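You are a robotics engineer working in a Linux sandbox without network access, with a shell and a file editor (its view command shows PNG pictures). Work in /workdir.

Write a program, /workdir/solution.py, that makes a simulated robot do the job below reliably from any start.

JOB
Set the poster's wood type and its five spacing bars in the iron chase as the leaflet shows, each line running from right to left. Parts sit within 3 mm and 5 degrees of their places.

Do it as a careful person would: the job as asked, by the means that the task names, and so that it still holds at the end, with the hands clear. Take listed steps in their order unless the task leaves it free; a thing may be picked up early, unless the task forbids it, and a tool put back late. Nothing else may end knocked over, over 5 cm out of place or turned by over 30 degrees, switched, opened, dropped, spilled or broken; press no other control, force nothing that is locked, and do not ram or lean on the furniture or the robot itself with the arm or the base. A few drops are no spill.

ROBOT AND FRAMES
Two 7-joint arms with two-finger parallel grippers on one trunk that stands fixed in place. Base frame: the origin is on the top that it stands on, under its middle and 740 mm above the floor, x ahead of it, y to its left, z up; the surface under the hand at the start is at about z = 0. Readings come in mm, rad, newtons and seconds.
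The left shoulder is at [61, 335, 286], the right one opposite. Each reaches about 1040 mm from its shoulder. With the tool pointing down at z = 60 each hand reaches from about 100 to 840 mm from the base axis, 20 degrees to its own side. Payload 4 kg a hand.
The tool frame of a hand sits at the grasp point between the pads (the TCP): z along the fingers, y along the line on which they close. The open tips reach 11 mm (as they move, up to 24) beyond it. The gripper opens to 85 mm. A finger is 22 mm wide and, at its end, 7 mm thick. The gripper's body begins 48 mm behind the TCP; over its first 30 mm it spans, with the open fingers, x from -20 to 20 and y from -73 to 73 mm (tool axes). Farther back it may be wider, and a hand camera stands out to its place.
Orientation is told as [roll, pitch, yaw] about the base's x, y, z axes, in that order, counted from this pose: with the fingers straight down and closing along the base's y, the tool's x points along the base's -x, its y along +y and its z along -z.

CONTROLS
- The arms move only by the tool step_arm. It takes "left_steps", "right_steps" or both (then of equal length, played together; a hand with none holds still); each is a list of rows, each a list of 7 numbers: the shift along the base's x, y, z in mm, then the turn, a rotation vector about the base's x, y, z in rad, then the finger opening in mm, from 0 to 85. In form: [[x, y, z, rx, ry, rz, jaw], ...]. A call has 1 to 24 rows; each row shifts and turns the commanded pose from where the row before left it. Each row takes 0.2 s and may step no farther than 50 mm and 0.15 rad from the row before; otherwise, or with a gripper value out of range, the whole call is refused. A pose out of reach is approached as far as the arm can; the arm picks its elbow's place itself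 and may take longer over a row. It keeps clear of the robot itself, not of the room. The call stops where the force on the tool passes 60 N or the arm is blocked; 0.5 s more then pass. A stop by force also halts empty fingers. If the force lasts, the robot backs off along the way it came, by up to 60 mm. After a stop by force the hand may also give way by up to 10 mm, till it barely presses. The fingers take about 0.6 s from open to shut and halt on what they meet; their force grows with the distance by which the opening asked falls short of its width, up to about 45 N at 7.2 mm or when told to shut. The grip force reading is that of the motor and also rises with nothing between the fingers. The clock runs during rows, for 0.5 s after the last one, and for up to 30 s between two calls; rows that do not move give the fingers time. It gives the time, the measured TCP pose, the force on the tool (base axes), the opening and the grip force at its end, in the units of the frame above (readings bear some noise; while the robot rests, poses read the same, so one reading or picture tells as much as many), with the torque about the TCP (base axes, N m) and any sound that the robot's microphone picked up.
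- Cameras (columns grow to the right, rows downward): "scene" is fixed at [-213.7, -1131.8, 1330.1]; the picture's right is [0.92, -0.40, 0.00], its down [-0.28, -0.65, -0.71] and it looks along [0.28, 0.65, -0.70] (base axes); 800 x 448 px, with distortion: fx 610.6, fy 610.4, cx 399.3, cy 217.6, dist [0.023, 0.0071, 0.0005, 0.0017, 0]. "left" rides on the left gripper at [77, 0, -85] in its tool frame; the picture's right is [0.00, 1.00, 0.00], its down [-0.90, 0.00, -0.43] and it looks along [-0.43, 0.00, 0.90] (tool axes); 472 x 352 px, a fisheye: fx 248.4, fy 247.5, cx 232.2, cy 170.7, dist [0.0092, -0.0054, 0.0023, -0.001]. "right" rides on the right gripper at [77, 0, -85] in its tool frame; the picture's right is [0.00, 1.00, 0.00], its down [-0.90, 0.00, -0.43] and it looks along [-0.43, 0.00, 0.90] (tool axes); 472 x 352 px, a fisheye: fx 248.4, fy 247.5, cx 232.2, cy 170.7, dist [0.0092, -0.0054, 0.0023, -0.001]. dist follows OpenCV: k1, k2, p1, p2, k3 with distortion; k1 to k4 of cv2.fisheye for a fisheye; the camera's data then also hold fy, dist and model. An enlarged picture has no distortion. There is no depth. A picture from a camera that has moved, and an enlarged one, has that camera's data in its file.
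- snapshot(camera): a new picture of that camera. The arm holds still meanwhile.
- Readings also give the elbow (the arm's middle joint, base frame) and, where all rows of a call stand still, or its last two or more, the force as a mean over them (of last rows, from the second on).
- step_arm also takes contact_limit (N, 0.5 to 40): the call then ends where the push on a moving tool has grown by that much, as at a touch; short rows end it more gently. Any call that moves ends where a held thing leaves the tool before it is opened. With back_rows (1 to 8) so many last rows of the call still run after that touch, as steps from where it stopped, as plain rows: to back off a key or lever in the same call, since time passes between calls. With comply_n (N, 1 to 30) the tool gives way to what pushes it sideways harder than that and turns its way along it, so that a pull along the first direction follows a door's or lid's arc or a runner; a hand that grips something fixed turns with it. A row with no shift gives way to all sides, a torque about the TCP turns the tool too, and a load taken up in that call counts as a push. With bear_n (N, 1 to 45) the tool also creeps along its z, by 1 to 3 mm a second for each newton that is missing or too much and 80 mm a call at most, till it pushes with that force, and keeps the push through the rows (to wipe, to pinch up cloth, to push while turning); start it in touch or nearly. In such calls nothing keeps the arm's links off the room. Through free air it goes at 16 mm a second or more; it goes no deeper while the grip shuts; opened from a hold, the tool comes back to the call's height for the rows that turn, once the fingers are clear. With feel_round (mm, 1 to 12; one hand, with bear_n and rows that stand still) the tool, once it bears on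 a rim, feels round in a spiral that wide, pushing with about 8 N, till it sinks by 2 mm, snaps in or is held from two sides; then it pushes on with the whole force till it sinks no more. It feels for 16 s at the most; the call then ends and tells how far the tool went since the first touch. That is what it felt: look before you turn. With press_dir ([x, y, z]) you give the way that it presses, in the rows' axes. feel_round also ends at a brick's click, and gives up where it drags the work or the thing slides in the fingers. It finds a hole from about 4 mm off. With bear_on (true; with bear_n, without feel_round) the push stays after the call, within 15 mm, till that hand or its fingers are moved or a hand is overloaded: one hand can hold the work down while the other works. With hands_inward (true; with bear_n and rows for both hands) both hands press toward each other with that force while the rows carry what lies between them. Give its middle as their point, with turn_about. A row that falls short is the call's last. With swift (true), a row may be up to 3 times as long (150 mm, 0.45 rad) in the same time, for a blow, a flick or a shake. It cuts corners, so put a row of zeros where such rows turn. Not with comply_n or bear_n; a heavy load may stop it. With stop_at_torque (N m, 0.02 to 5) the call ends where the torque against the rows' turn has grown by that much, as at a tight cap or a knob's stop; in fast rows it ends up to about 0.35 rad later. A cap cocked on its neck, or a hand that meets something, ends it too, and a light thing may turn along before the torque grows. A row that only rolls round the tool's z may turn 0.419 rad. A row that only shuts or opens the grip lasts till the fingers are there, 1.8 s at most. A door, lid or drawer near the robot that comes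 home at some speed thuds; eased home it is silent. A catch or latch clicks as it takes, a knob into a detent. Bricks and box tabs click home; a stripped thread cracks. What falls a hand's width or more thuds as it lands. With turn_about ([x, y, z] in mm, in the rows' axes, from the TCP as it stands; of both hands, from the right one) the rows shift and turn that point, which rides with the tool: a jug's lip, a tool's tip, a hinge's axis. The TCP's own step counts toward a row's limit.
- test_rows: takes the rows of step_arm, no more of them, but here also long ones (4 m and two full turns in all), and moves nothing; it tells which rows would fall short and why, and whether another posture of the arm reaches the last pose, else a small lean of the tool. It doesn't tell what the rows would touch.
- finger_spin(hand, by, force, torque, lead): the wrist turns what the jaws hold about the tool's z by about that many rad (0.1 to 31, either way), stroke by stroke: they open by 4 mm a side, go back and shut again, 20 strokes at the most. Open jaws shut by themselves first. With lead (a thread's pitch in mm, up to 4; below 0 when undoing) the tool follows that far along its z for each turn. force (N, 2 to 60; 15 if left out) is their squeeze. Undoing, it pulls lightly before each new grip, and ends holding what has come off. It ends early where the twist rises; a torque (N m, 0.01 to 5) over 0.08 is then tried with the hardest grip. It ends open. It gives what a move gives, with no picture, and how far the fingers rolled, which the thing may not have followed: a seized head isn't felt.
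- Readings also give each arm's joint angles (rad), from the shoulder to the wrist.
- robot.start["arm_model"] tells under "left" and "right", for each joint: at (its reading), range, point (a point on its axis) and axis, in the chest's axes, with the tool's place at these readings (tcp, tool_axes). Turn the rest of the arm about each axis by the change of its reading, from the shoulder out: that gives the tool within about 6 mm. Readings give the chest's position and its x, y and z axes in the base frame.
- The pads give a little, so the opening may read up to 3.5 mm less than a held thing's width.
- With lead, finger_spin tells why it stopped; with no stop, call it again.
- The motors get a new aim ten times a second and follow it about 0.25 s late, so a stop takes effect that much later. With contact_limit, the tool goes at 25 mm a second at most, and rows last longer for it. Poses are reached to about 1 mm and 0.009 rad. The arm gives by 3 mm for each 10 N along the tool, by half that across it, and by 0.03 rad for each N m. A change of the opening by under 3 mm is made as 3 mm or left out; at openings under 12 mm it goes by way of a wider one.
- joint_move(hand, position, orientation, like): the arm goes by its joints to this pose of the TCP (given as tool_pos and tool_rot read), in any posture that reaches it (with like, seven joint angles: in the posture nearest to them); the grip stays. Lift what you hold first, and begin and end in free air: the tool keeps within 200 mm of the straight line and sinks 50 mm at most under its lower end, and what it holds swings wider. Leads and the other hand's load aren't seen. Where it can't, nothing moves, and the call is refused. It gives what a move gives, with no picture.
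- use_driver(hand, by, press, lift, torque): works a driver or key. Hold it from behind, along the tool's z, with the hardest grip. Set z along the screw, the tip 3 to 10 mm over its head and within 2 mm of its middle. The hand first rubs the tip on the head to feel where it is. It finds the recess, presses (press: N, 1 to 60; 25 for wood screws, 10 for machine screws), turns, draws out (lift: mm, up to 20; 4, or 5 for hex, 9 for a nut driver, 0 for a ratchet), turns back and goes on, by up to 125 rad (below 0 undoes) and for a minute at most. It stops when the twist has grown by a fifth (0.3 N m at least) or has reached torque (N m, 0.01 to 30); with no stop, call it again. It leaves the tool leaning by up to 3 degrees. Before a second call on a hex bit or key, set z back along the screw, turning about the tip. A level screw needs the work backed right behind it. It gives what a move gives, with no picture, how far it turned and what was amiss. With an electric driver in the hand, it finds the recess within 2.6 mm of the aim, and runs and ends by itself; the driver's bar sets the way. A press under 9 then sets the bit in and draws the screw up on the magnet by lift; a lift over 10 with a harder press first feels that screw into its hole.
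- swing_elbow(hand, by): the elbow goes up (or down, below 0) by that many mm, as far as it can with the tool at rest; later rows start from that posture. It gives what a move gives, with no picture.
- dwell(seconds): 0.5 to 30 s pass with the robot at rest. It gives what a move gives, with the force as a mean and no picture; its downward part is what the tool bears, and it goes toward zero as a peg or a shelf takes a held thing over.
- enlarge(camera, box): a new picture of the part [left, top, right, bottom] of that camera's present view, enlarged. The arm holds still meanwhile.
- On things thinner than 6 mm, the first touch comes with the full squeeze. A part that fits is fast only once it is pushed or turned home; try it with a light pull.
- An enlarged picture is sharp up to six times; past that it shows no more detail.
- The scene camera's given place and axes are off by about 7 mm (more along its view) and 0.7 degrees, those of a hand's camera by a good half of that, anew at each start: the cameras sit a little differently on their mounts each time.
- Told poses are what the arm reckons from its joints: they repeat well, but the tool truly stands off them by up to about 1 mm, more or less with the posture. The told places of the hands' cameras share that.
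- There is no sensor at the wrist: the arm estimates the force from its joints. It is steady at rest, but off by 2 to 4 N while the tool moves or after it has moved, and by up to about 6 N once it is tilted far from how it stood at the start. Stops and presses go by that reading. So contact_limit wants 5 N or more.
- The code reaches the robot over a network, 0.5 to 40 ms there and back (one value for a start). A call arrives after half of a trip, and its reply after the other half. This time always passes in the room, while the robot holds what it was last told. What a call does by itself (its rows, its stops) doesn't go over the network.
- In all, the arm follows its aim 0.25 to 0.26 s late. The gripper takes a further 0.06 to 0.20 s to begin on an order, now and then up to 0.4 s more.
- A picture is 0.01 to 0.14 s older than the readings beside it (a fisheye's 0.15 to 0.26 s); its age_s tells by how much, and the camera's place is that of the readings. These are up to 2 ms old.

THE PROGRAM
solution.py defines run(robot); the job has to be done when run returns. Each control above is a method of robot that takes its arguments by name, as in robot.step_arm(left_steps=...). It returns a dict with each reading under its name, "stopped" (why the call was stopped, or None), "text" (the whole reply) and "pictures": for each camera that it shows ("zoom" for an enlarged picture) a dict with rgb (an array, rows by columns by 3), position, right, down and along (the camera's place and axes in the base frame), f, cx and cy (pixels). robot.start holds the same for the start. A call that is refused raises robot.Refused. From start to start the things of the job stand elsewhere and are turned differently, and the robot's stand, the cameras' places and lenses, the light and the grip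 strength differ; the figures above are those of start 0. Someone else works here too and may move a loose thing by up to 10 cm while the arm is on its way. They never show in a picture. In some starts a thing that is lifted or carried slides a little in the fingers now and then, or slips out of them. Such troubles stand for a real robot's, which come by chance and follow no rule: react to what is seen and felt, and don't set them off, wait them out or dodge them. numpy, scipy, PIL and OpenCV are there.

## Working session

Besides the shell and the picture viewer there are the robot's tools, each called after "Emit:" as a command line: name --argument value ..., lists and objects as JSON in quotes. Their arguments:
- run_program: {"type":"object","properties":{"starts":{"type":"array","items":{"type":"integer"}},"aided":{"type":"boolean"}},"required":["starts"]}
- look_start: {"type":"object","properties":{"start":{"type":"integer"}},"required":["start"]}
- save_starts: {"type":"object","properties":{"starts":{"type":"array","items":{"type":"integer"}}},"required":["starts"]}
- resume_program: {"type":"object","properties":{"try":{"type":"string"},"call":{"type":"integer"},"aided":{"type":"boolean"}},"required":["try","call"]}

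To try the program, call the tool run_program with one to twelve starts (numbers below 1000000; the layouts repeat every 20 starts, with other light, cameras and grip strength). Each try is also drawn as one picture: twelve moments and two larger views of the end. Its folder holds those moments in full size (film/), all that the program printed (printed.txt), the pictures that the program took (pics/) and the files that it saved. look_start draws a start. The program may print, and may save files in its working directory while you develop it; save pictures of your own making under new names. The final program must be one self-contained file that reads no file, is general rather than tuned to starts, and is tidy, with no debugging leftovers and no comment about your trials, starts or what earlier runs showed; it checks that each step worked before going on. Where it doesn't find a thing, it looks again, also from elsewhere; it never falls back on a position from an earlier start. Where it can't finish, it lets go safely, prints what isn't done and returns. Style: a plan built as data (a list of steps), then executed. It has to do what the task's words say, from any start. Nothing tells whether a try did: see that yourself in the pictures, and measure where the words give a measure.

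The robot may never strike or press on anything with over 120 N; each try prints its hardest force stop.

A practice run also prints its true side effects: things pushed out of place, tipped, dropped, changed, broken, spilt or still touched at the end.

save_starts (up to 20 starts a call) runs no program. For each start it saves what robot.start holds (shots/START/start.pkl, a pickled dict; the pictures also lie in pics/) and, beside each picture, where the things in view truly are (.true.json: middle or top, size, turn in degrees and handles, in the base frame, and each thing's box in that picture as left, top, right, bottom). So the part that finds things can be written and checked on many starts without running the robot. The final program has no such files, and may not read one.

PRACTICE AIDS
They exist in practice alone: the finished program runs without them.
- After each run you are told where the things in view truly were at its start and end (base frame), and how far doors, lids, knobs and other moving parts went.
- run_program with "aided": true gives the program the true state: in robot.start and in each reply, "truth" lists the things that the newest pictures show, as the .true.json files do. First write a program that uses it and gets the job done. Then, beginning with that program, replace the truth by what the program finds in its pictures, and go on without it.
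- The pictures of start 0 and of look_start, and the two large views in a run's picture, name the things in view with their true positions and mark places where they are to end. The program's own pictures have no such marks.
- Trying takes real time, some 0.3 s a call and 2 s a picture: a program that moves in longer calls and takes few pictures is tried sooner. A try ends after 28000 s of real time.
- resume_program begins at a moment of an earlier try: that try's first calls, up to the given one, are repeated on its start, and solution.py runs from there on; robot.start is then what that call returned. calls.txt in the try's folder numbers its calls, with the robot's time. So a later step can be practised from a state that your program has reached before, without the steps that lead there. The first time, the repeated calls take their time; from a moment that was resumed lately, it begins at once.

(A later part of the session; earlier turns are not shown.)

```bash
cd /workdir; cat src/00*.py 2>/dev/null; cat src/20_vision.py
```

```text
# ---------------------------------------------------------------- pictures

INK, BRINK, IRON, WOOD, CREASE = range(5)     # sorts of edges; a brink is ink against whatever lies behind the block


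class View:
    """A picture with the pose of its camera and the boxes of the gripper that stands in it."""

    def __init__(self, picture, pose, gripper=()):
        self.rgb = cv2.GaussianBlur(picture["rgb"].astype(np.float32), (0, 0), 0.7)
        self.pose, self.gripper = pose, list(gripper)
        self.focal = np.array([picture["f"], picture.get("fy", picture["f"])], float)
        self.centre = np.array([picture["cx"], picture["cy"]], float)
        self.fisheye = np.array(picture["dist"], float) if picture.get("model") == "fisheye" else None

    @property
    def eye(self):
        return self.pose[:3, 3]

    def project(self, points):
        local = (points - self.eye) @ self.pose[:3, :3]
        if self.fisheye is None:
            return local[..., :2] / np.maximum(local[..., 2:], 1) * self.focal + self.centre
        off_axis = np.maximum(np.linalg.norm(local[..., :2], axis=-1, keepdims=True), 1e-9)
        angle = np.arctan2(off_axis, local[..., 2:])
        bent = angle * (1 + sum(k * angle ** (2 * i + 2) for i, k in enumerate(self.fisheye)))
        return local[..., :2] / off_axis * bent * self.focal + self.centre

    def sample(self, pixels):
        pixels = pixels.astype(np.float32)
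        return cv2.remap(self.rgb, pixels[..., 0], pixels[..., 1], cv2.INTER_LINEAR, borderMode=cv2.BORDER_REPLICATE)

    def shows(self, points, boxes=(), margin=0.8):
        """Which points lie in the picture with no box between them and the camera."""
        pixels = self.project(points)
        seen = np.all((pixels > 4) & (pixels < np.array(self.rgb.shape[1::-1]) - 5), axis=-1)
        if self.fisheye is not None:
            seen &= np.linalg.norm((pixels - self.centre) / self.focal, axis=-1) < 0.95
        for pose, low, high in self.gripper + list(boxes):
            eye = (self.eye - pose[:3, 3]) @ pose[:3, :3]
            ray = (points - self.eye) @ pose[:3, :3] + 1e-9
            a, b = (low - margin - eye) / ray, (high + margin - eye) / ray
            enter, leave = np.minimum(a, b).max(axis=-1), np.maximum(a, b).min(axis=-1)
            seen &= ~((enter < leave) & (enter < 0.985) & (leave > 0))
        return seen

    def pixel_size(self, point):
        return float(np.linalg.norm(point - self.eye) / self.focal[0])


def warmth(rgb):
    """Wood is warm in light and shade alike; ink and iron are not."""
    return (rgb[..., 0] - rgb[..., 2]) / (rgb[..., 0] + rgb[..., 2] + 16)


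def inkiness(rgb):
    """High on ink, be it dark or glossy grey; low on wood."""
    return -np.log(np.clip(rgb[..., 0] - rgb[..., 2], 10, 90) + 15) - np.log(rgb[..., 0] + 30)


def along(start, end, spacing, margin):
    length = np.linalg.norm(end - start)
    count = max(1, int((length - 2 * margin) / spacing))
    inset = min(margin / length, 0.4)
    share = inset + (1 - 2 * inset) * (np.arange(count) + 0.5) / count
    return start + share[:, None] * (end - start), np.tile((end - start) / length, (count, 1))


def model_edges(kind, eye):
    """Samples on the edges seen from `eye` (part frame): points, directions, outward normals, sorts."""
    found = []

    def add(points, directions, outward, sort):
        found.append((points, directions, np.tile(outward, (len(points), 1)), np.full(len(points), sort)))

    x, y, z = SIZE[kind]
    low, high = np.array([-x / 2, -y / 2, 0]), np.array([x / 2, y / 2, z])
    spacing = 1.6 if kind in GLYPHS else 3.0
    for axis in range(3):
        for sides in ((0, 0), (0, 1), (1, 0), (1, 1)):
            start, outward, facing = low.copy(), np.zeros(3), 0
            for other, side in zip(((axis + 1) % 3, (axis + 2) % 3), sides):
                start[other], outward[other] = (high if side else low)[other], 2 * side - 1
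                facing += int((eye[other] - start[other]) * outward[other] > 0)
            if facing:
                end = start.copy()
                end[axis] = high[axis]
                sort = CREASE if facing == 2 else IRON if kind == "chase" else WOOD
                add(*along(start, end, spacing if high[axis] - low[axis] > 50 else 1.6, 1.5), outward, sort)
    if kind == "chase":
        ring = np.array([(1, 1), (-1, 1), (-1, -1), (1, -1)]) * CHASE_WELL / 2
        for a, b in zip(ring, np.roll(ring, -1, axis=0)):
            add(*along(np.r_[a, z], np.r_[b, z], spacing, 3), np.r_[-(a + b), 0], CREASE)
    for outline in GLYPHS.get(kind, ()) if eye[2] > TYPE_HEIGHT + 5 else ():
        for a, b in zip(np.array(outline, float), np.roll(outline, -1, axis=0)):
            outward = np.array([b[1] - a[1], a[0] - b[0], 0]) / np.linalg.norm(b - a)
            wall_seen = outward[:2] @ (eye[:2] - a) > 0
            top = TYPE_BODY if wall_seen else TYPE_HEIGHT
            points, directions = along(np.r_[a, top], np.r_[b, top], 1.2, 0.8)
            beside = points + 0.9 * outward
            other = TYPE_BODY + TYPE_HEIGHT - top
            through = beside + (eye - beside) * ((other - top) / (eye[2] - top))
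            free = ~inked(kind, through) & ~inked(kind, beside)
            on_block = wall_seen | np.all(np.abs(through[:, :2]) < high[:2] + 0.3, axis=1)
            for chosen, sort in ((free & on_block, INK), (free & ~on_block, BRINK)):
                add(points[chosen], directions[chosen], outward, sort)
    return [np.concatenate(column) for column in zip(*found)]


def joint_edges(kind, eye, riders):
    """The edges of a part, and those of the (kind, pose) `riders` that lie in it."""
    found = [model_edges(kind, eye)]
    for rider, pose in riders:
        points, directions, outward, sorts = model_edges(rider, carry(inverse(pose), eye))
        keep = sorts <= BRINK if rider in GLYPHS else sorts == WOOD
        turn = pose[:3, :3].T
        found.append((carry(pose, points[keep]), directions[keep] @ turn, outward[keep] @ turn, sorts[keep]))
    return [np.concatenate(column) for column in zip(*found)]


@dataclass
class Match:
    """Edge samples of a part, each with the pixel where the picture shows that edge."""
    view: View
    points: np.ndarray
    directions: np.ndarray
    normals: np.ndarray
    pixels: np.ndarray
    weights: np.ndarray
    sorts: np.ndarray

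    def misses(self, pose):
        return np.sum((self.view.project(carry(pose, self.points)) - self.pixels) * self.normals, axis=1)


def match_edges(view, kind, pose, radius, boxes=(), creases=True, riders=()):
    """Search across each model edge, up to `radius` pixels, for the step in colour that belongs there."""
    points, directions, outward, sorts = joint_edges(kind, carry(inverse(pose), view.eye), riders)
    keep = view.shows(carry(pose, points), boxes) & (creases | (sorts != CREASE))
    if keep.sum() < 8:
        return None
    points, directions, outward, sorts = points[keep], directions[keep], outward[keep], sorts[keep]
    pixels = view.project(carry(pose, points))
    tangents = view.project(carry(pose, points + 0.1 * directions)) - pixels
    tangents /= np.linalg.norm(tangents, axis=1, keepdims=True) + 1e-12
    normals = tangents[:, ::-1] * (1, -1)
    normals *= np.where(np.sum((view.project(carry(pose, points + 0.1 * outward)) - pixels) * normals, 1) < 0, -1, 1)[:, None]

    pad, shifts = 5, (-1.5, 0, 1.5) if kind in GLYPHS or riders else (-3, -1.5, 0, 1.5, 3)
    steps = np.arange(-int(2 * radius) - pad, int(2 * radius) + pad + 1) / 2
    lines = pixels[:, None] + steps[:, None] * normals[:, None]
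    profile = sum(view.sample(lines + shift * tangents[:, None]) for shift in shifts) / len(shifts)
    slope = np.linalg.norm(profile[:, 2:] - profile[:, :-2], axis=2)[:, pad - 2:2 - pad]
    inner, outer = profile[:, :-2 * pad], profile[:, 2 * pad:]
    warmer = warmth(inner) - warmth(outer)
    brighter = np.log((inner.sum(2) + 30) / (outer.sum(2) + 30))
    sort = sorts[:, None]
    wooden = np.clip((warmth(inner) - 0.06) / 0.08, 0, 1)
    gate = np.select([sort <= BRINK, sort == IRON, sort == WOOD],
                     [(inkiness(inner) - inkiness(outer)) / 0.6, -brighter / 0.4, wooden * np.clip(0.3 + np.maximum(warmer / 0.04, brighter / 0.2), 0, 1)],
                     0.6 if kind == "chase" else 0.6 * wooden).clip(0, 1)
    before, here, after = slope[:, :-2], slope[:, 1:-1], slope[:, 2:]
    contrast = here / (profile[:, pad:-pad].mean(2) + 40)
    strength = gate * np.clip((contrast - 0.012) / 0.1, 0, 1) * ((here >= before) & (here > after))
    offsets = steps[pad:-pad]
    best = np.argmax(strength * contrast ** 0.3 * np.exp(-0.5 * (offsets / radius) ** 2), axis=1)
    at = np.arange(len(points)), best
    fraction = 0.25 * (before[at] - after[at]) / np.minimum(before[at] - 2 * here[at] + after[at], -1e-6)
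    found = pixels + (offsets[best] + np.clip(fraction, -0.25, 0.25))[:, None] * normals
    return Match(view, points, directions, normals, found, strength[at], sorts)


@dataclass
class Fit:
    """`quality` is the share of the edges that the picture confirms."""
    pose: np.ndarray
    quality: float


def fit_part(view, kind, guess, spread, boxes=(), search=None, riders=()):
    """Refine a pose by its edges. `spread`: how far the guess may be off along and about the part's axes."""
    spread = np.array(spread, float)
    pivot = pose_of((0, 0, height_of(kind) / 2))
    pixel = view.pixel_size(guess[:3, 3])

    def posed(change):
        return guess @ pivot @ pose_of(change[:3], change[3:]) @ inverse(pivot)

    change = np.zeros(6)
    search = 2.5 * spread[:2].max() if search is None else search
    for share in (1, 0.6, 0.3, 0.15, 0, 0):
        radius = max(2.0, share * search / pixel)
        match = match_edges(view, kind, posed(change), radius, boxes, share < 0.5, riders)
        if match is None:
            return Fit(guess, 0.0)
        base = match.misses(posed(change))
        slopes = np.stack([(match.misses(posed(change + 1e-4 * unit)) - base) / 1e-4 for unit in np.eye(6)], axis=1)
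        step, scale = np.zeros(6), radius / 4
        for widen in (3, 2, 1, 1, 1):
            trust = match.weights / (1 + ((base + slopes @ step) / (widen * scale)) ** 2) / (3 * scale) ** 2
            step = -np.linalg.solve((slopes.T * trust) @ slopes + np.diag(spread ** -2.0),
                                    (slopes.T * trust) @ base + change / spread ** 2)
        change = change + step
    good = (np.abs(match.misses(posed(change))) < max(1.0, 0.3 / pixel)) * np.clip(3 * match.weights, 0, 1)
    telling = match.sorts == (IRON if kind == "chase" else INK if (match.sorts == INK).sum() > 10 else WOOD)
    shares = [good[telling].sum() / max(telling.sum(), 15)]
    for axis in np.flatnonzero(spread[:2] > 2):
        across = telling & (np.abs(match.directions[:, 1 - axis]) > 0.5)
        shares.append(2 * good[across].sum() / max(across.sum(), 6))
    return Fit(posed(change), float(min(shares)))


def fit_loose(view, kind, guess, spread, boxes=()):
    """Like fit_part, but tried from several places along a bar, whose ends are easily mistaken."""
    lengthwise = np.eye(3)[np.argmax(SIZE[kind])]
    shifts = (0,) if kind in GLYPHS else (0, -6, 6)
    fits = [fit_part(view, kind, guess @ pose_of(shift * lengthwise), spread, boxes, search=5) for shift in shifts]
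    return max(fits, key=lambda fit: round(fit.quality, 1))
```

```bash
cd /workdir; cat src/30_detect.py; cat src/40_arm.py
```

```text
# ---------------------------------------------------------------- finding things

WORK_AREA = (60, 560, -600, 600)


@dataclass(eq=False)
class Part:
    kind: str
    pose: np.ndarray

    @property
    def box(self):
        return box_of(self.kind, self.pose)

    @property
    def middle(self):
        return carry(self.pose, (0, 0, height_of(self.kind) / 2))


class TopView:
    """The pictures laid flat on a level plane, each place from the camera that is most nearly over it."""

    def __init__(self, views, area, z, cell):
        self.cell = cell
        self.x, self.y = np.meshgrid(np.arange(area[0], area[1], cell), np.arange(area[2], area[3], cell))
        points = np.stack([self.x, self.y, np.full(self.x.shape, z)], axis=-1)
        self.rgb = np.zeros(points.shape, np.float32)
        slant = np.full(self.x.shape, np.inf)
        for view in views:
            own = np.linalg.norm(points[..., :2] - view.eye[:2], axis=-1) / (view.eye[2] - z)
            better = view.shows(points, margin=3) & (own < slant)
            self.rgb[better], slant[better] = view.sample(view.project(points))[better], own[better]
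        self.seen = np.isfinite(slant)

    def search(self, feature, template, half, angles, floor, least):
        """Peaks (score, x, y, yaw) of the correlation with a turned template; it is NaN where it doesn't care."""
        feature = np.where(self.seen, feature, np.median(feature[self.seen]) if self.seen.any() else 0).astype(np.float32)
        reach = int(np.hypot(*half) / self.cell) + 1
        fine = (np.arange(2 * (2 * reach + 1)) - 2 * reach - 0.5) * self.cell / 2
        grid = np.stack(np.meshgrid(fine, fine), axis=-1)
        best, best_yaw = np.zeros_like(feature), np.zeros_like(feature)
        for yaw in angles:
            local = grid @ level(0, 0, 0, yaw)[:2, :2]
            values = template(local).astype(np.float32)
            window = np.all(np.abs(local) < half, axis=-1) & np.isfinite(values)
            values = np.where(window, values - values[window].mean(), 0)
            kernel, window = (cv2.resize(k.astype(np.float32), None, fx=0.5, fy=0.5, interpolation=cv2.INTER_AREA)
                              for k in (values, window))
            mean, square = (cv2.filter2D(f, -1, window / window.sum()) for f in (feature, feature ** 2))
            scatter = np.sqrt((np.maximum(square - mean ** 2, 0) + floor ** 2) * window.sum())
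            score = cv2.filter2D(feature, -1, kernel / np.linalg.norm(kernel)) / scatter
            best_yaw[score > best] = yaw
            best = np.maximum(best, score)
        peaks = (best == cv2.dilate(best, np.ones((7, 7)))) & (best > least)
        return sorted(zip(best[peaks].tolist(), self.x[peaks], self.y[peaks], best_yaw[peaks].tolist()), reverse=True)


def turns(step, full=360):
    return np.radians(np.arange(0, full, step))


def inside(points, half_x, half_y):
    return (np.abs(points[..., 0]) < half_x) & (np.abs(points[..., 1]) < half_y)


def woodiness(rgb):
    return np.log(np.maximum(rgb[..., 0] - rgb[..., 2], 0) + 15)


def redness(rgb):
    red, green, blue = np.moveaxis(np.log(rgb + 10), -1, 0)
    return (red + blue) / 2 - green


def find_board(views):
    """The pose of the board that everything lies on, or None."""
    x, y, z = np.array(SIZE["board"]) / (2, 2, 1)
    top = TopView(views, WORK_AREA, z, 6)
    peaks = top.search(woodiness(top.rgb), lambda p: np.where(inside(p, x - 14, y - 14), np.nan, inside(p, x, y)),
                       (x + 14, y + 14), turns(1, 180), 0.05, 0.4)
    return level(*peaks[0][1:3], 0, peaks[0][3]) if peaks else None


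def find_chase(views, z):
    """The chase's pose, with the top of the poster away from the robot, or None."""
    top = TopView(views, WORK_AREA, z + SIZE["chase"][2], 4)
    x, y = np.array(SIZE["chase"][:2]) / 2
    peaks = top.search(-np.log(top.rgb[..., 0] + 30),
                       lambda p: np.where(inside(p, x - 15, y - 15), np.nan, inside(p, x, y)),
                       (x + 12, y + 12), turns(3, 180), 0.1, 0.45)
    for _, px, py, yaw in peaks[:3]:
        guess = level(px, py, z, yaw - np.pi)
        fit = fit_part(best_view(views, "chase", guess), "chase", guess, (5, 5, 6, 0.01, 0.01, 0.04))
        if fit.quality > 0.6:
            return fit.pose
    return None


def candidates(views, area, z):
    """Rough (score, kind, pose) guesses of the upright type and the bars in an area."""
    found = []
    top = TopView(views, area, z + TYPE_HEIGHT - 1, 2)
    for kind in GLYPHS:
        half = (max(SIZE[kind][0] / 2 + 1, 10), TYPE_LENGTH / 2 + 2)
        angles = turns(7.5, 180 if kind in SYMMETRIC else 360)
        peaks = top.search(inkiness(top.rgb), lambda p: inked(kind, p), half, angles, 0.25, 0.62)
        found += [(score, kind, level(x, y, z, yaw)) for score, x, y, yaw in peaks[:12]]
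    top = TopView(views, area, z + BAR - 3, 2.5)
    for kind, feature in (("short bar", redness(top.rgb)), ("long bar", woodiness(top.rgb))):
        x, y = np.array(SIZE[kind][:2]) / 2 + 1
        peaks = top.search(feature, lambda p: inside(p, x, y), (x + 9, y + 9), turns(2.5, 180), 0.02, 0.62)
        found += [(score, kind, level(x, y, z, yaw)) for score, x, y, yaw in peaks[:15]]
    return found


def best_view(views, kind, pose):
    """The picture that shows the most of a part from the steepest angle."""
    corners = corners_of(box_of(kind, pose))
    points = np.vstack([corners, (corners + corners.mean(0)) / 2])

    def merit(view):
        return view.shows(points).mean() - 0.3 * np.linalg.norm(view.eye[:2] - pose[:2, 3]) / view.eye[2]

    return max(views, key=merit)


def find_parts(views, ground, known=(), rise=2.0):
    """The parts that lie on the box `ground`, or up to about `rise` higher, other than the `known` boxes."""
    corners = corners_of(ground)
    (x0, y0, _), (x1, y1, z) = corners.min(0) - 30, corners.max(0) + (30, 30, 0)
    rated = []
    for score, kind, guess in candidates(views, (x0, x1, y0, y1), z):
        if (inside(carry(inverse(ground[0]), guess[:3, 3]), *ground[2][:2])
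                and not any(overlap(box_of(kind, guess), box, -4) for box in known)):
            spread = (3, 3, rise, 0.003, 0.003, 0.07 if kind in GLYPHS else 0.03)
            fit = fit_loose(best_view(views, kind, guess), kind, guess, spread)
            if fit.quality > 0.55 and score + fit.quality > 1.33:
                rated.append((2 * score + fit.quality, Part(kind, fit.pose)))
    parts = []
    for _, part in sorted(rated, key=lambda pair: -pair[0]):
        if not any(overlap(part.box, other.box, -3) for other in parts):
            parts.append(part)
    return parts


# ---------------------------------------------------------------- the arms

UPPER_ARM, FOREARM, HAND_LENGTH = 421.0, 314.0, 310.0
WRIST_NEAREST, WRIST_FARTHEST = 250.0, 720.0
STEEPEST = np.radians(79)       # with the upper arm upright, the shoulder's joints lose their bearings
ROLL_MARGIN = 0.4               # kept from the ends of the wrist's roll
OPEN = 85.0


class Trouble(Exception):
    """A step didn't go as planned; the job looks again and carries on from what it finds."""


def camera_pose(picture):
    pose = pose_of(picture["position"])
    pose[:3, :3] = Rotation.from_matrix(np.array([picture[axis] for axis in ("right", "down", "along")]).T).as_matrix()
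    return pose


def raised(pose, by):
    return pose_of((0, 0, by)) @ pose


@dataclass
class Shot:
    """A picture and the state of the arm that took it."""
    arm: "Arm"
    picture: dict
    tool: np.ndarray
    opening: float

    def view(self):
        return View(self.picture, self.tool @ self.arm.mount, gripper_boxes(self.tool, self.opening))


class Arm:
    """One arm. Its tool pose is as the robot tells it: z up along the fingers, y the closing line."""

    def __init__(self, robot, side):
        self.robot, self.side = robot, side
        start = robot.start
        self.read(start)
        self.shoulder = (np.array(start["chest position"])
                         + np.array(start["arm_model"][side]["point"][1]) @ np.array(start["chest axes"]))
        self.lens = start["pictures"][side]
        self.mount = inverse(self.tool) @ camera_pose(self.lens)
        self.aim, self.jaw = self.tool.copy(), OPEN
        self.holding = None

    def read(self, reply):
        self.tool = pose_of(reply[f"{self.side}_tool_pos"])
        self.tool[:3, :3] = Rotation.from_euler("xyz", reply[f"{self.side}_tool_rot"]).as_matrix()
        self.opening = reply[f"{self.side}_opening"]
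        self.elbow = np.array(reply[f"{self.side}_elbow"])
        self.joints = reply[f"{self.side}_joint angles"]

    def wrist(self, tool):
        return carry(tool, (0, 0, HAND_LENGTH)) - self.shoulder

    def heading(self, tool):
        return np.arctan2(*self.wrist(tool)[1::-1])

    def roll(self, tool):
        """How far the wrist is rolled from the one end of its range."""
        return (self.heading(tool) - yaw_of(tool)) % (2 * np.pi)

    @staticmethod
    def spans(height):
        """The least and the greatest level distance of the wrist from the shoulder, at this height over it."""
        nearest, farthest = (np.sqrt(max(limit ** 2 - height ** 2, 0)) for limit in (WRIST_NEAREST, WRIST_FARTHEST))
        drop = UPPER_ARM * np.sin(STEEPEST) - height
        steep = UPPER_ARM * np.cos(STEEPEST) + np.sqrt(FOREARM ** 2 - drop ** 2) if drop < FOREARM else 0
        return max(nearest, steep), farthest

    def reaches(self, *tools):
        for tool in tools:
            wrist = self.wrist(tool)
            nearest, farthest = self.spans(wrist[2])
            if not (nearest <= np.hypot(*wrist[:2]) <= farthest and ROLL_MARGIN < self.roll(tool) < 2 * np.pi - ROLL_MARGIN):
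                return False
        return True

    def within_reach(self, tool):
        """The pose, shifted level toward or away from the shoulder as far as is needed to reach it."""
        wrist = self.wrist(tool)
        span, (nearest, farthest) = np.hypot(*wrist[:2]), self.spans(wrist[2])
        return pose_of((*(wrist[:2] * (np.clip(span, nearest - 2, farthest + 2) / span - 1)), 0)) @ tool

    def looking_from(self, eye, yaw, pitch=0.0):
        """A pose that puts the camera at `eye`, leaning sideways as little as the reach allows."""
        poses = [level(*eye, yaw) @ pose_of(turn=(lean, 0, 0)) @ pose_of(turn=(0, pitch, 0)) @ pose_of(-self.mount[:3, 3])
                 for lean in (0, 0.1, -0.1, 0.2, -0.2, 0.3, -0.3, 0.4, -0.4)]
        return min(poses, key=lambda pose: round(np.linalg.norm(self.within_reach(pose) - pose)))

    def path(self, target, pace):
        """Poses from the present aim to the target, turning the way that the wrist allows."""
        start_yaw, yaw = (self.heading(pose) - self.roll(pose) for pose in (self.aim, target))
        leans = [turn_of(inverse(level(0, 0, 0, yaw_of(pose))) @ pose) for pose in (self.aim, target)]
        shift = target[:3, 3] - self.aim[:3, 3]
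        swing = abs(yaw - start_yaw) + np.linalg.norm(leans[1] - leans[0])
        count = int(max(np.linalg.norm(shift) / pace, swing / 0.14)) + 1
        return [self.within_reach(level(*(self.aim[:3, 3] + s * shift), start_yaw + s * (yaw - start_yaw))
                                  @ pose_of(turn=leans[0] + s * (leans[1] - leans[0])))
                for s in np.arange(1, count + 1) / count]

    def send(self, rows, **options):
        reply = self.robot.step_arm(**{f"{self.side}_steps": [[float(v) for v in row] for row in rows]}, **options)
        self.read(reply)
        return reply

    def move(self, *targets, pace=35.0, touch=None, rest=0):
        """Go through the targets. False where a touch of `touch` newtons ended the move."""
        rows = []
        for target in targets:
            for pose in self.path(target, pace):
                shift, turn = pose[:3, 3] - self.aim[:3, 3], turn_of(pose @ inverse(self.aim))
                pieces = int(np.linalg.norm(shift) / 49) + 1
                rows += [[*shift / pieces, *turn / pieces, self.jaw]] * pieces
                self.aim = pose
        rows += [[0] * 6 + [self.jaw]] * rest
        stopped = None
        while rows and not stopped:
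            stopped = self.send(rows[:24], **({"contact_limit": touch} if touch else {}))["stopped"]
            rows = rows[24:]
        miss = self.tool[:3, 3] - self.aim[:3, 3]
        twist = turn_of(self.tool @ inverse(self.aim))
        astray = np.linalg.norm(miss) > 3 or np.linalg.norm(twist) > 0.03
        if stopped or astray:
            self.aim = self.tool.copy()
        else:
            self.aim[:3, :3] = pose_of(turn=0.3 * twist)[:3, :3] @ self.aim[:3, :3]
            self.aim[:3, 3] += 0.35 * miss
        self.check_hold()
        if (stopped and not touch) or (astray and not stopped):
            raise Trouble(f"the {self.side} arm didn't get there: {stopped or 'it fell short'}")
        return not stopped

    def settle(self, target, tolerance=0.3):
        """Correct the pose till the readings are on the target, or as near as the joints go."""
        for _ in range(4):
            if np.linalg.norm((self.tool - target)[:2, 3]) < tolerance and abs(wrap(yaw_of(self.tool) - yaw_of(target))) < 0.008:
                break
            self.move(target)

    def lift_elbow(self):
        """The elbow drifts sideways as the arm moves about; bring it back over the line to the wrist."""
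        across = np.cross(self.wrist(self.tool), (0, 0, 1))
        if abs((self.elbow - self.shoulder) @ across) > 60 * np.linalg.norm(across):
            self.read(self.robot.swing_elbow(hand=self.side, by=200))
            self.check_hold()

    def travel(self, target, height):
        """Go to a pose with the TCP no lower than `height` on the way, and come to rest there."""
        target = self.within_reach(target)
        up = raised(self.aim, max(0.0, height - self.aim[2, 3]))
        over = raised(target, max(0.0, height - target[2, 3]))
        stops = [pose for pose, near in ((up, self.aim), (over, target)) if pose[2, 3] - near[2, 3] > 1]
        self.move(*stops, target, rest=2)
        self.lift_elbow()

    def set_jaw(self, opening):
        self.jaw = float(np.clip(opening, 0, OPEN))
        self.send([[0] * 6 + [self.jaw]] * 2)

    def check_hold(self):
        if self.holding and self.opening < self.holding - 5:
            self.holding = None
            raise Trouble("the part slipped out of the fingers")

    def let_go(self, by=6.0):
        self.holding = None
        self.set_jaw(self.opening + by)

    def shoot(self, points=None):
        """Take a picture: the whole view, or the part of it that holds these points."""
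        if points is None:
            picture = self.robot.snapshot(camera=self.side)["pictures"][self.side]
        else:
            pixels = View(self.lens, self.tool @ self.mount).project(points)
            size = np.array(self.lens["rgb"].shape[1::-1])
            low = np.clip(pixels.min(0), 0, size - 40)
            high = np.clip(pixels.max(0), low + 40, size)
            picture = self.robot.enlarge(camera=self.side, box=[int(v) for v in (*low, *high)])["pictures"]["zoom"]
        return Shot(self, picture, self.tool.copy(), self.opening)


def around(kind, pose, margin):
    """Points that frame a part, for an enlarged picture."""
    _, low, high = box_of(kind, pose)
    spans = [np.linspace(low[i] - margin, high[i] + margin, 3) for i in (0, 1)]
    return carry(pose, [(x, y, z) for x in spans[0] for y in spans[1] for z in (0, high[2])])
```

```bash
cd /workdir; cat src/50_job.py
```

```text
# ---------------------------------------------------------------- the plan


@dataclass(eq=False)
class Step:
    """One part and its place in the chase. `toward` points to where it is to close up."""
    kind: str
    x: float
    y: float
    toward: tuple
    bias: float = 0.0           # type keeps a little to the right, to leave room for the line's last block
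    last: bool = False

    def __str__(self):
        return f"{self.kind} at ({self.x:.0f}, {self.y:.0f})"


def line_of_type(text, y):
    """The blocks of one line, from right to left."""
    steps, edge = [], SIZE["long bar"][0] / 2
    for index, kind in enumerate(text):
        steps.append(Step(kind, edge - TYPE_WIDTH[kind] / 2, y, (1, 0), 0.3 + 0.18 * index, index == len(text) - 1))
        edge -= TYPE_WIDTH[kind] + GAP
    return steps


SIDE_X, END_Y = (np.array(CHASE_WELL) - BAR) / 2 - GAP
LINE_Y = END_Y / 2
PLAN = [
    Step("short bar", SIDE_X, 0, (1, 0)),
    Step("short bar", -SIDE_X, 0, (-1, 0)),
    Step("long bar", 0, END_Y, (0, 1)),
    Step("long bar", 0, -END_Y, (0, -1)),
    *line_of_type("ATELIER", LINE_Y),
    Step("long bar", 0, 0, (0, 1)),
    *line_of_type("OUVERT!", -LINE_Y),
]

# ---------------------------------------------------------------- the job

TOUCH = 6.0                     # N
SQUEEZE = 8.0                   # the jaws are told to close by this much past a part's width
TYPE_DEPTH, BAR_DEPTH = 6.0, 9.0    # how far the tips reach down a part's sides
STANDOFF = 17.0                 # room for a finger between a bar and its place
CLEARANCE = 10.0                # between a carried part and the tops of the rest
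GOOD_PLACE, GOOD_TURN = 2.2, np.radians(3)


@dataclass
class Grip:
    """The tool's pose in the frame of the part, and the width between the pads."""
    arm: Arm
    hold: np.ndarray
    width: float


def hold_for(kind, axis, sign, depth, shift=0.0, lean=0.0):
    """A hold from above that closes along the part's X (0) or Y (1) axis."""
    along_axis = np.eye(3)[1 - axis] * shift
    tips = level(along_axis[0], along_axis[1], SIZE[kind][2] - depth, (axis - 1) * np.pi / 2 + (sign < 0) * np.pi)
    return tips @ pose_of(turn=(0, lean, 0)) @ pose_of((0, 0, tip_reach(SIZE[kind][axis])))


class Job:
    def __init__(self, robot):
        self.robot = robot
        self.arms = [Arm(robot, side) for side in ("left", "right")]
        self.chase = None
        self.board = None
        self.calibrated = set()
        self.loose = []
        self.placed = {}            # step -> pose in the chase's frame
        self.busy = None
        self.surveys = 0

    # ------------------------------------------------------------ the world

    @property
    def board_z(self):
        return self.chase[2, 3]

    def slot(self, step):
        return level(step.x, step.y, CHASE_FLOOR)

    def chase_boxes(self, without=None):
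        return rim_boxes(self.chase) + [box_of(step.kind, self.chase @ pose) for step, pose in self.placed.items()
                                        if step is not without]

    def boxes(self, without=None):
        return self.chase_boxes(without) + [part.box for part in self.loose if part is not without]

    def travel_height(self, below=24.0):
        """The TCP's height at which what hangs this far below it clears everything."""
        return self.board_z + CHASE_FLOOR + TYPE_HEIGHT + CLEARANCE + below

    def park(self, arm):
        heading = np.sign(arm.shoulder[1]) * 1.2
        x, y = arm.shoulder[:2] + 390 * np.array([np.cos(heading), np.sin(heading)])
        arm.jaw = OPEN
        self.stand_by(arm)
        arm.travel(level(x, y, 200, heading - 2), 150)

    def stand_by(self, arm):
        arm.travel(level(*(arm.shoulder[:2] + (300, 0)), 150, -2), 150)

    def use(self, arm):
        """Give this arm the bench; the other one stands aside."""
        if self.busy is not arm:
            for other in self.arms:
                if other is not arm:
                    self.park(other)
            self.stand_by(arm)
            self.busy = arm
        return arm

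    def overview(self):
        """Pictures of the whole work area; each survey takes them from other places."""
        shift = (0, 60, -60)[self.surveys % 3]
        self.surveys += 1
        shots = []
        for arm in sorted(self.arms, key=lambda arm: arm is not self.busy):
            self.use(arm)
            arm.jaw = OPEN
            for y in np.sign(arm.shoulder[1]) * np.array([430, 260, 90]) + shift:
                arm.travel(arm.looking_from((350, y, 305), -np.pi / 2, 0.2), 150)
                shots.append(arm.shoot([(x, y + dy, 0) for x in (120, 300, 490) for dy in (-125, 110)]))
        return shots

    def survey(self):
        """Find the board, the chase and all loose parts anew."""
        shots = self.overview()
        chase = find_chase([shot.view() for shot in shots], SIZE["board"][2])
        if chase is None:
            raise Trouble("the chase isn't in view")
        turned = self.chase is not None and abs(wrap(yaw_of(chase) - yaw_of(self.chase))) > np.pi / 2
        height = chase[2, 3] if self.chase is None else self.board_z
        self.chase = level(chase[0, 3], chase[1, 3], height, yaw_of(chase) + np.pi * turned)
        for arm in sorted(set(self.arms) - self.calibrated, key=lambda arm: arm is not self.busy):
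            self.calibrate(self.use(arm))
            self.calibrated.add(arm)
        if self.placed:
            for step in self.inspect(self.busy):
                del self.placed[step]
        self.list_parts([shot.view() for shot in shots])

    def list_parts(self, views):
        if self.board is None:
            self.board = find_board(views)
            if self.board is None:
                raise Trouble("the board isn't in view")
        ground = box_of("board", level(*self.board[:2, 3], self.board_z - SIZE["board"][2], yaw_of(self.board)))
        self.loose = find_parts(views, ground, self.chase_boxes())

    def vantage(self, arm, turn=0.0, pitch=0.0):
        """A pose from which the camera sees the whole chase past the fingers."""
        flats = [self.chase @ level(0, 0, 0, turn + flip) for flip in (0, np.pi)]
        poses = [arm.looking_from(carry(flat, (-70 + 150 * pitch, 0, 270)), yaw_of(flat), pitch) for flat in flats]
        return min(poses, key=lambda pose: abs(arm.roll(pose) - 2.2))

    def calibrate(self, arm):
        """Find how the camera truly sits on the hand, from views of the chase and one touch of its floor."""
        given, seen = arm.mount, []

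        def sight(points, spread):
            shot = arm.shoot(points)
            view = shot.view()
            fit = fit_part(view, "chase", self.chase, (spread, spread, spread, 0.01, 0.01, 0.02))
            if fit.quality < 0.6:
                raise Trouble("the chase isn't where it was")
            seen.append((shot.tool, inverse(view.pose) @ fit.pose))
            self.chase = level(*fit.pose[:3, 3], yaw_of(fit.pose))

        def solve(floor=None):
            def misfit(x):
                mount, chase = given @ pose_of(x[:3], x[3:6]), level(*x[6:])
                errors = [inverse(chase) @ tool @ mount @ sighting for tool, sighting in seen]
                felt = (seen[-1][0] @ mount @ seen[-1][1])[2, 3] + CHASE_FLOOR - floor if floor else 0.0
                return np.concatenate([e[:3, 3] / 0.5 for e in errors] + [turn_of(e) / 0.002 for e in errors]
                                      + [[felt / 0.1], x[:3] / 5, x[3:6] / 0.015])

            solution = least_squares(misfit, np.r_[np.zeros(6), self.chase[:3, 3], yaw_of(self.chase)])
            if np.abs(solution.fun).max() > 5:
                raise Trouble("the views of the chase don't agree")
            arm.mount = given @ pose_of(solution.x[:3], solution.x[3:6])
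            self.chase = level(*solution.x[6:])

        arm.jaw = OPEN
        for turn, pitch in ((-np.pi / 2, 0), (0, 0.4), (0, 0)):
            arm.travel(self.vantage(arm, turn, pitch), 150)
            sight(around("chase", self.chase, 12), 4)
        solve()
        over = level(*self.chase[:3, 3], yaw_of(arm.aim))
        arm.jaw = TYPE_LENGTH
        arm.move(raised(over, 50))
        if arm.move(raised(over, 14), pace=2, touch=TOUCH):
            raise Trouble("the chase's floor wasn't felt")
        floor = arm.tool[2, 3] - tip_reach(arm.opening)
        arm.move(raised(over, 75), rest=2)
        sight(None, 1.2)
        solve(floor)

    def fit_chase(self, view, spread, boxes=(), riders=()):
        """Where this picture shows the chase."""
        fit = fit_part(view, "chase", self.chase, spread, self.boxes()[4:] + list(boxes), riders=riders)
        if fit.quality < 0.6:
            raise Trouble("the chase isn't where it was")
        self.chase = level(*fit.pose[:3, 3], yaw_of(fit.pose))
        return fit.pose

    def inspect(self, arm):
        """Look at the chase from above and measure all that has been set in it. Returns what is missing."""
        arm.travel(self.vantage(arm), self.travel_height())
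        arm.set_jaw(OPEN)
        view = arm.shoot(around("chase", self.chase, 8)).view()
        chase = self.fit_chase(view, (2.5, 2.5, 1.5, 0.005, 0.005, 0.015))
        missing = []
        for step, pose in self.placed.items():
            guess = level(*pose[:2, 3], CHASE_FLOOR, yaw_of(pose))
            fit = fit_part(view, step.kind, chase @ guess, (2, 2, 0.1, 0.001, 0.001, 0.03), self.chase_boxes(step))
            if fit.quality < (0.6 if step.kind in GLYPHS else 0.35):
                missing.append(step)
            else:
                self.placed[step] = inverse(chase) @ fit.pose
        return missing

    def error(self, step):
        """How far a set part is from its place, and by what angle."""
        pose = self.placed[step]
        return np.linalg.norm(pose[:2, 3] - (step.x, step.y)), abs(wrap(yaw_of(pose), np.pi))

    # ------------------------------------------------------------ choosing grips

    def free_for(self, tool, opening, without=None):
        """Whether the gripper has room at this pose."""
        hand = gripper_boxes(tool, opening)
        near = [box for box in self.boxes(without) if np.linalg.norm(box[0][:2, 3] - tool[:2, 3]) < 260]
        return not any(overlap(own, box, 1.0) for own in hand for box in near)

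    def facing(self, part):
        """A part that looks the same both ways round is taken the way that needs the least turn."""
        if part.kind in SYMMETRIC and abs(wrap(yaw_of(part.pose) - yaw_of(self.chase))) > np.pi / 2:
            part.pose = part.pose @ level(0, 0, 0, np.pi)

    def setting_grips(self, step, pose, without):
        """The grips that take a part from this pose straight to its place, the best first."""
        kind = step.kind
        axis = 0 if kind == "short bar" else 1
        depth = TYPE_DEPTH if kind in GLYPHS else BAR_DEPTH
        # The pads must not stand out to the right of a narrow block, where its neighbour is.
        shift = min(0.0, (SIZE[kind][0] - PAD_WIDTH) / 2 - 1.5) if kind in GLYPHS else 0.0
        rated = []
        for arm in self.arms:
            for sign in (1, -1):
                hold = hold_for(kind, axis, sign, depth, shift)
                take, put = pose @ hold, self.chase @ self.slot(step) @ hold
                stand = self.chase @ pose_of((*(-STANDOFF * np.array(step.toward)), 0)) @ self.slot(step) @ hold
                if (arm.reaches(take, raised(take, 40), put, raised(put, 40), stand)
                        and self.free_for(take, SIZE[kind][axis] + 10, without)):
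                    stretch = max(np.linalg.norm(arm.wrist(tool)) for tool in (take, put))
                    cost = stretch + 60 * (arm is not self.busy) + 80 * (sign < 0)
                    rated.append((cost, Grip(arm, hold, SIZE[kind][axis])))
        return sorted(rated, key=lambda pair: pair[0])

    def free_spots(self, part):
        """Poses on the board where this part can be put down with room all round, the roomiest first."""
        kind = part.kind
        x, y = np.meshgrid(np.arange(*WORK_AREA[:2], 20.0), np.arange(*WORK_AREA[2:], 20.0))
        spots = np.stack([x.ravel(), y.ravel(), np.full(x.size, self.board_z)], axis=1)
        room = np.min(np.array(SIZE["board"][:2]) / 2 - np.abs(carry(inverse(self.board), spots)[:, :2]), axis=1)
        for pose, low, high in self.boxes(part) + [box_of("chase", self.chase)]:
            local = carry(inverse(pose), spots)
            room = np.minimum(room, np.linalg.norm(np.maximum(np.maximum(low - local, local - high), 0), axis=1))
        order = np.argsort(-room)
        return [level(*spots[i], yaw_of(self.chase)) for i in order if room[i] > np.hypot(*SIZE[kind][:2]) / 2 + 12]

    def moving_grips(self, part):
        """Every firm grip by which an arm can lift this part where it lies, the most upright first."""
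        axes = {"short bar": (0,), "long bar": (1,)}.get(part.kind, (1, 0))
        for lean in (0, 0.15, -0.15, 0.3, -0.3, 0.45, -0.45):
            for axis in axes:
                for arm in sorted(self.arms, key=lambda arm: np.linalg.norm(arm.shoulder - part.middle)):
                    for sign in (1, -1):
                        hold = hold_for(part.kind, axis, sign, SIZE[part.kind][2] - 8, 0, lean)
                        take = part.pose @ hold
                        width = SIZE[part.kind][axis]
                        if arm.reaches(take, raised(take, 40)) and self.free_for(take, width + 10, part):
                            yield Grip(arm, hold, width)

    # ------------------------------------------------------------ taking and putting down

    def take(self, part, grip):
        """Look at the part from close by, grip it and lift it."""
        arm = self.use(grip.arm)
        arm.jaw = grip.width + 14
        arm.travel(raised(part.pose @ grip.hold, 60), self.travel_height())
        view = arm.shoot(around(part.kind, part.pose, 12)).view()
        fit = fit_loose(view, part.kind, part.pose, (3, 3, 1, 0.003, 0.003, 0.04), self.boxes(part))
        if fit.quality < 0.63:
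            raise Trouble(f"the {part.kind} isn't where it was")
        part.pose = level(*fit.pose[:3, 3], yaw_of(fit.pose))
        tool = part.pose @ grip.hold
        arm.jaw = grip.width + 10
        arm.move(raised(tool, 22))
        if not arm.move(tool, pace=5, touch=TOUCH + 2):
            raise Trouble(f"a finger met something beside the {part.kind}")
        arm.set_jaw(grip.width - SQUEEZE)
        if abs(arm.opening - grip.width + 0.7) > 3:
            arm.let_go(10)
            raise Trouble(f"the fingers didn't close on the {part.kind}")
        arm.holding, self.held = grip.width, (part.kind, grip)
        grip.hold = inverse(part.pose) @ arm.tool
        self.loose.remove(part)
        arm.move(raised(arm.aim, self.carry_height(part.kind, grip) - arm.aim[2, 3]), pace=15)

    def carry_height(self, kind, grip):
        turned = grip.arm.tool @ inverse(grip.hold)
        return self.travel_height(grip.arm.tool[2, 3] - corners_of(box_of(kind, turned))[:, 2].min())

    def look_in_hand(self, kind, grip):
        """Measure how the part sits between the fingers."""
        arm = grip.arm
        guess = arm.tool @ inverse(grip.hold)
        view = arm.shoot(around(kind, guess, 8)).view()
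        closing = np.abs(grip.hold[:3, 1]) > 0.7
        spread = np.r_[np.where(closing, 0.8, 1.5), np.where(closing, 0.03 if kind in GLYPHS else 0.01, 0.006)]
        fit = fit_part(view, kind, guess, spread)
        if fit.quality < 0.6:
            raise Trouble(f"the {kind} has shifted in the fingers")
        grip.hold = inverse(fit.pose) @ arm.tool

    def put_down(self, kind, grip, spot):
        arm = grip.arm
        tool = spot @ grip.hold
        arm.travel(raised(tool, 14), self.carry_height(kind, grip))
        arm.move(raised(tool, -3), pace=2, touch=TOUCH)
        self.loose.append(Part(kind, spot))
        arm.let_go(10)
        arm.move(raised(arm.aim, 45), pace=20)

    def bring_in_reach(self, part, step):
        """Move a part to a free spot from which one arm can set it."""
        spots = [spot for spot in self.free_spots(part)[:40] if self.setting_grips(step, spot, part)]
        for grip in self.moving_grips(part):
            for spot in spots:
                if grip.arm.reaches(spot @ grip.hold, raised(spot @ grip.hold, 40)):
                    self.take(part, grip)
                    self.put_down(part.kind, grip, spot)
                    return
        raise Trouble(f"no grip reaches the {part.kind}")

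    # ------------------------------------------------------------ setting

    def span_between(self, left, right):
        """The X of the faces that two set parts turn to each other."""
        faces = [corners_of(box_of(step.kind, self.placed[step]))[:, 0] for step in (left, right)]
        return np.sort(faces[0])[4:].mean(), np.sort(faces[1])[:4].mean()

    def hover(self, step, grip, over):
        """Hold the part over a pose in the chase; see it and the chase from there. Returns the chase's pose."""
        arm = grip.arm
        height = self.carry_height(step.kind, grip)
        tool = self.chase @ over @ grip.hold
        arm.travel(raised(tool, height - tool[2, 3]), height)
        self.look_in_hand(step.kind, grip)
        held = box_of(step.kind, arm.tool @ inverse(grip.hold))
        riders = [(other.kind, pose) for other, pose in self.placed.items()]
        return self.fit_chase(arm.shoot().view(), (1.5, 1.5, 1, 0.003, 0.003, 0.008), [held], riders)

    def set_bar(self, step, grip):
        """Lower a bar, one end first, a finger's thickness short of its place."""
        arm, toward = grip.arm, np.array(step.toward, float)
        lengthwise = np.array([abs(toward[1]), abs(toward[0]), 0])
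        length = SIZE[step.kind] @ lengthwise
        ends = (-CHASE_WELL[1] / 2, CHASE_WELL[1] / 2) if step.kind == "short bar" else self.span_between(PLAN[1], PLAN[0])
        play = np.clip((ends[1] - ends[0] - length) / 2, 0.3, 1.0)
        centre = np.r_[(step.x, step.y) - STANDOFF * toward, CHASE_FLOOR] + lengthwise * np.mean(ends)
        chase = self.hover(step, grip, pose_of(centre))
        hinge = pose_of(lengthwise * length / 2)

        def tool(shift, height, slope=0.0):
            dipped = hinge @ pose_of(turn=np.cross((0, 0, 1), lengthwise) * slope) @ inverse(hinge)
            return chase @ pose_of(centre + lengthwise * shift + (0, 0, height)) @ dipped @ grip.hold

        slope, rim = 8 / length, SIZE["chase"][2] - CHASE_FLOOR
        arm.move(tool(-2.5, rim + 3, slope))
        arm.settle(tool(-2.5, rim + 3, slope), 0.5)
        way = tool(-2.5, rim - 4, slope), tool(play, rim - 4, slope), tool(play, rim - 4), tool(0, 4)
        if not arm.move(*way, pace=2, touch=TOUCH + 3):
            raise Trouble(f"the {step.kind} caught on the way in")
        self.seat(step, grip, chase, tool(0, -1))

    def set_type(self, step, grip):
        """Lower a block a little clear of its neighbours, then close it up to its place."""
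        arm = grip.arm
        x, y, clear = step.x + step.bias, step.y, np.array([-2.0, -2.0])
        if step.last:
            x, clear[0] = np.mean(self.span_between(PLAN[1], PLAN[PLAN.index(step) - 1])), 0
        elif PLAN[PLAN.index(step) + 1].last:
            clear[0] = -1.5
        if step.y < 0:
            y, clear[1] = step.y + GAP, 0
        chase = self.hover(step, grip, level(x, y, CHASE_FLOOR))

        def tool(offset, height):
            return chase @ level(x + offset[0], y + offset[1], CHASE_FLOOR + height) @ grip.hold

        tips = corners_of(gripper_boxes(inverse(chase) @ tool((0, 0), 0), grip.width)[1])[:, 2].min()
        lowest = max(-0.5, CHASE_FLOOR + SIZE["long bar"][2] + 0.3 - tips)
        arm.move(tool(clear, TYPE_HEIGHT + 1))
        arm.settle(tool(clear, TYPE_HEIGHT + 1))
        if not arm.move(tool(clear, lowest + 2), pace=3, touch=TOUCH):
            raise Trouble(f"the {step.kind} caught on the way in")
        if clear.any():
            arm.move(tool((0, 0), lowest + 2), pace=1, touch=TOUCH + 3)
        self.seat(step, grip, chase, tool((0, 0), lowest))

    def seat(self, step, grip, chase, tool):
        """Lower the part the last bit, let go and lift the fingers clear."""
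        arm = grip.arm
        arm.move(tool, pace=1.5, touch=TOUCH)
        pose = inverse(chase) @ arm.tool @ inverse(grip.hold)
        if pose[2, 3] > CHASE_FLOOR + 5:
            raise Trouble(f"the {step.kind} didn't go down")
        self.placed[step] = pose
        arm.let_go(5)
        arm.move(raised(arm.aim, 20), pace=10)

    def push_home(self, step, arm):
        """Slide a bar to its place with the back of a finger."""
        toward = np.array([*step.toward, 0.0])
        now = self.placed[step][:3, 3] * (1, 1, 0)
        home = now + toward * (toward[:2] @ ((step.x, step.y) - now[:2]) + (3 * GAP if step.x == step.y == 0 else GAP))
        back = BAR / 2 + FINGER
        yaw = round(yaw_of(inverse(self.chase) @ arm.aim) / (np.pi / 2)) * np.pi / 2

        def tool(point, height):
            return self.chase @ level(point[0], point[1], CHASE_FLOOR + height + tip_reach(0), yaw)

        start = now - toward * (back + 4)
        arm.set_jaw(0)
        arm.move(tool(start, TYPE_HEIGHT + 3))
        if not arm.move(tool(start, 3), pace=5, touch=TOUCH + 2):
            raise Trouble(f"no room for a finger beside the {step.kind}")
        arm.move(tool(home - toward * (back - 2), 3), pace=1.5, touch=TOUCH)
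        reached = carry(inverse(self.chase), arm.tool[:3, 3]) + toward * back
        self.placed[step] = level(*(now + toward * (toward @ (reached - now)))[:2], CHASE_FLOOR)
        arm.move(tool(reached - toward * (back + 6), 3), rest=1)
        arm.move(raised(arm.aim, TYPE_HEIGHT + 3))

    def work_on(self, step):
        """Take the next action toward having this step done."""
        parts = [part for part in self.loose if part.kind == step.kind]
        if not parts:
            raise Trouble(f"no {step.kind} is in view")
        options = []
        for part in parts:
            self.facing(part)
            options += [(cost, part, grip) for cost, grip in self.setting_grips(step, part.pose, part)]
        if not options:
            self.bring_in_reach(parts[0], step)
            return
        _, part, grip = min(options, key=lambda option: option[0])
        self.take(part, grip)
        if step.kind in GLYPHS:
            self.set_type(step, grip)
        else:
            self.set_bar(step, grip)
            self.push_home(step, grip.arm)
        missing = self.inspect(grip.arm)
        if missing:
            raise Trouble(f"not seen in the chase: {', '.join(map(str, missing))}")

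    def recover(self):
        """Get the busy hand empty and clear of everything."""
        arm = self.busy
        if arm:
            if not arm.holding:
                arm.set_jaw(arm.opening + 5)
            arm.move(raised(arm.aim, max(5.0, 110 - arm.aim[2, 3])), pace=10)
            if arm.holding:
                kind, grip = self.held
                spot = next(spot for spot in self.free_spots(Part(kind, self.chase)) if arm.reaches(spot @ grip.hold))
                self.put_down(kind, grip, spot)

    def execute(self):
        for _ in range(5):
            try:
                self.recover()
                self.survey()
                for step in PLAN:
                    while step not in self.placed:
                        self.work_on(step)
                break
            except Trouble as trouble:
                print(trouble)
        self.recover()
        for arm in self.arms:
            self.park(arm)


def run(robot):
    Job(robot).execute()
```

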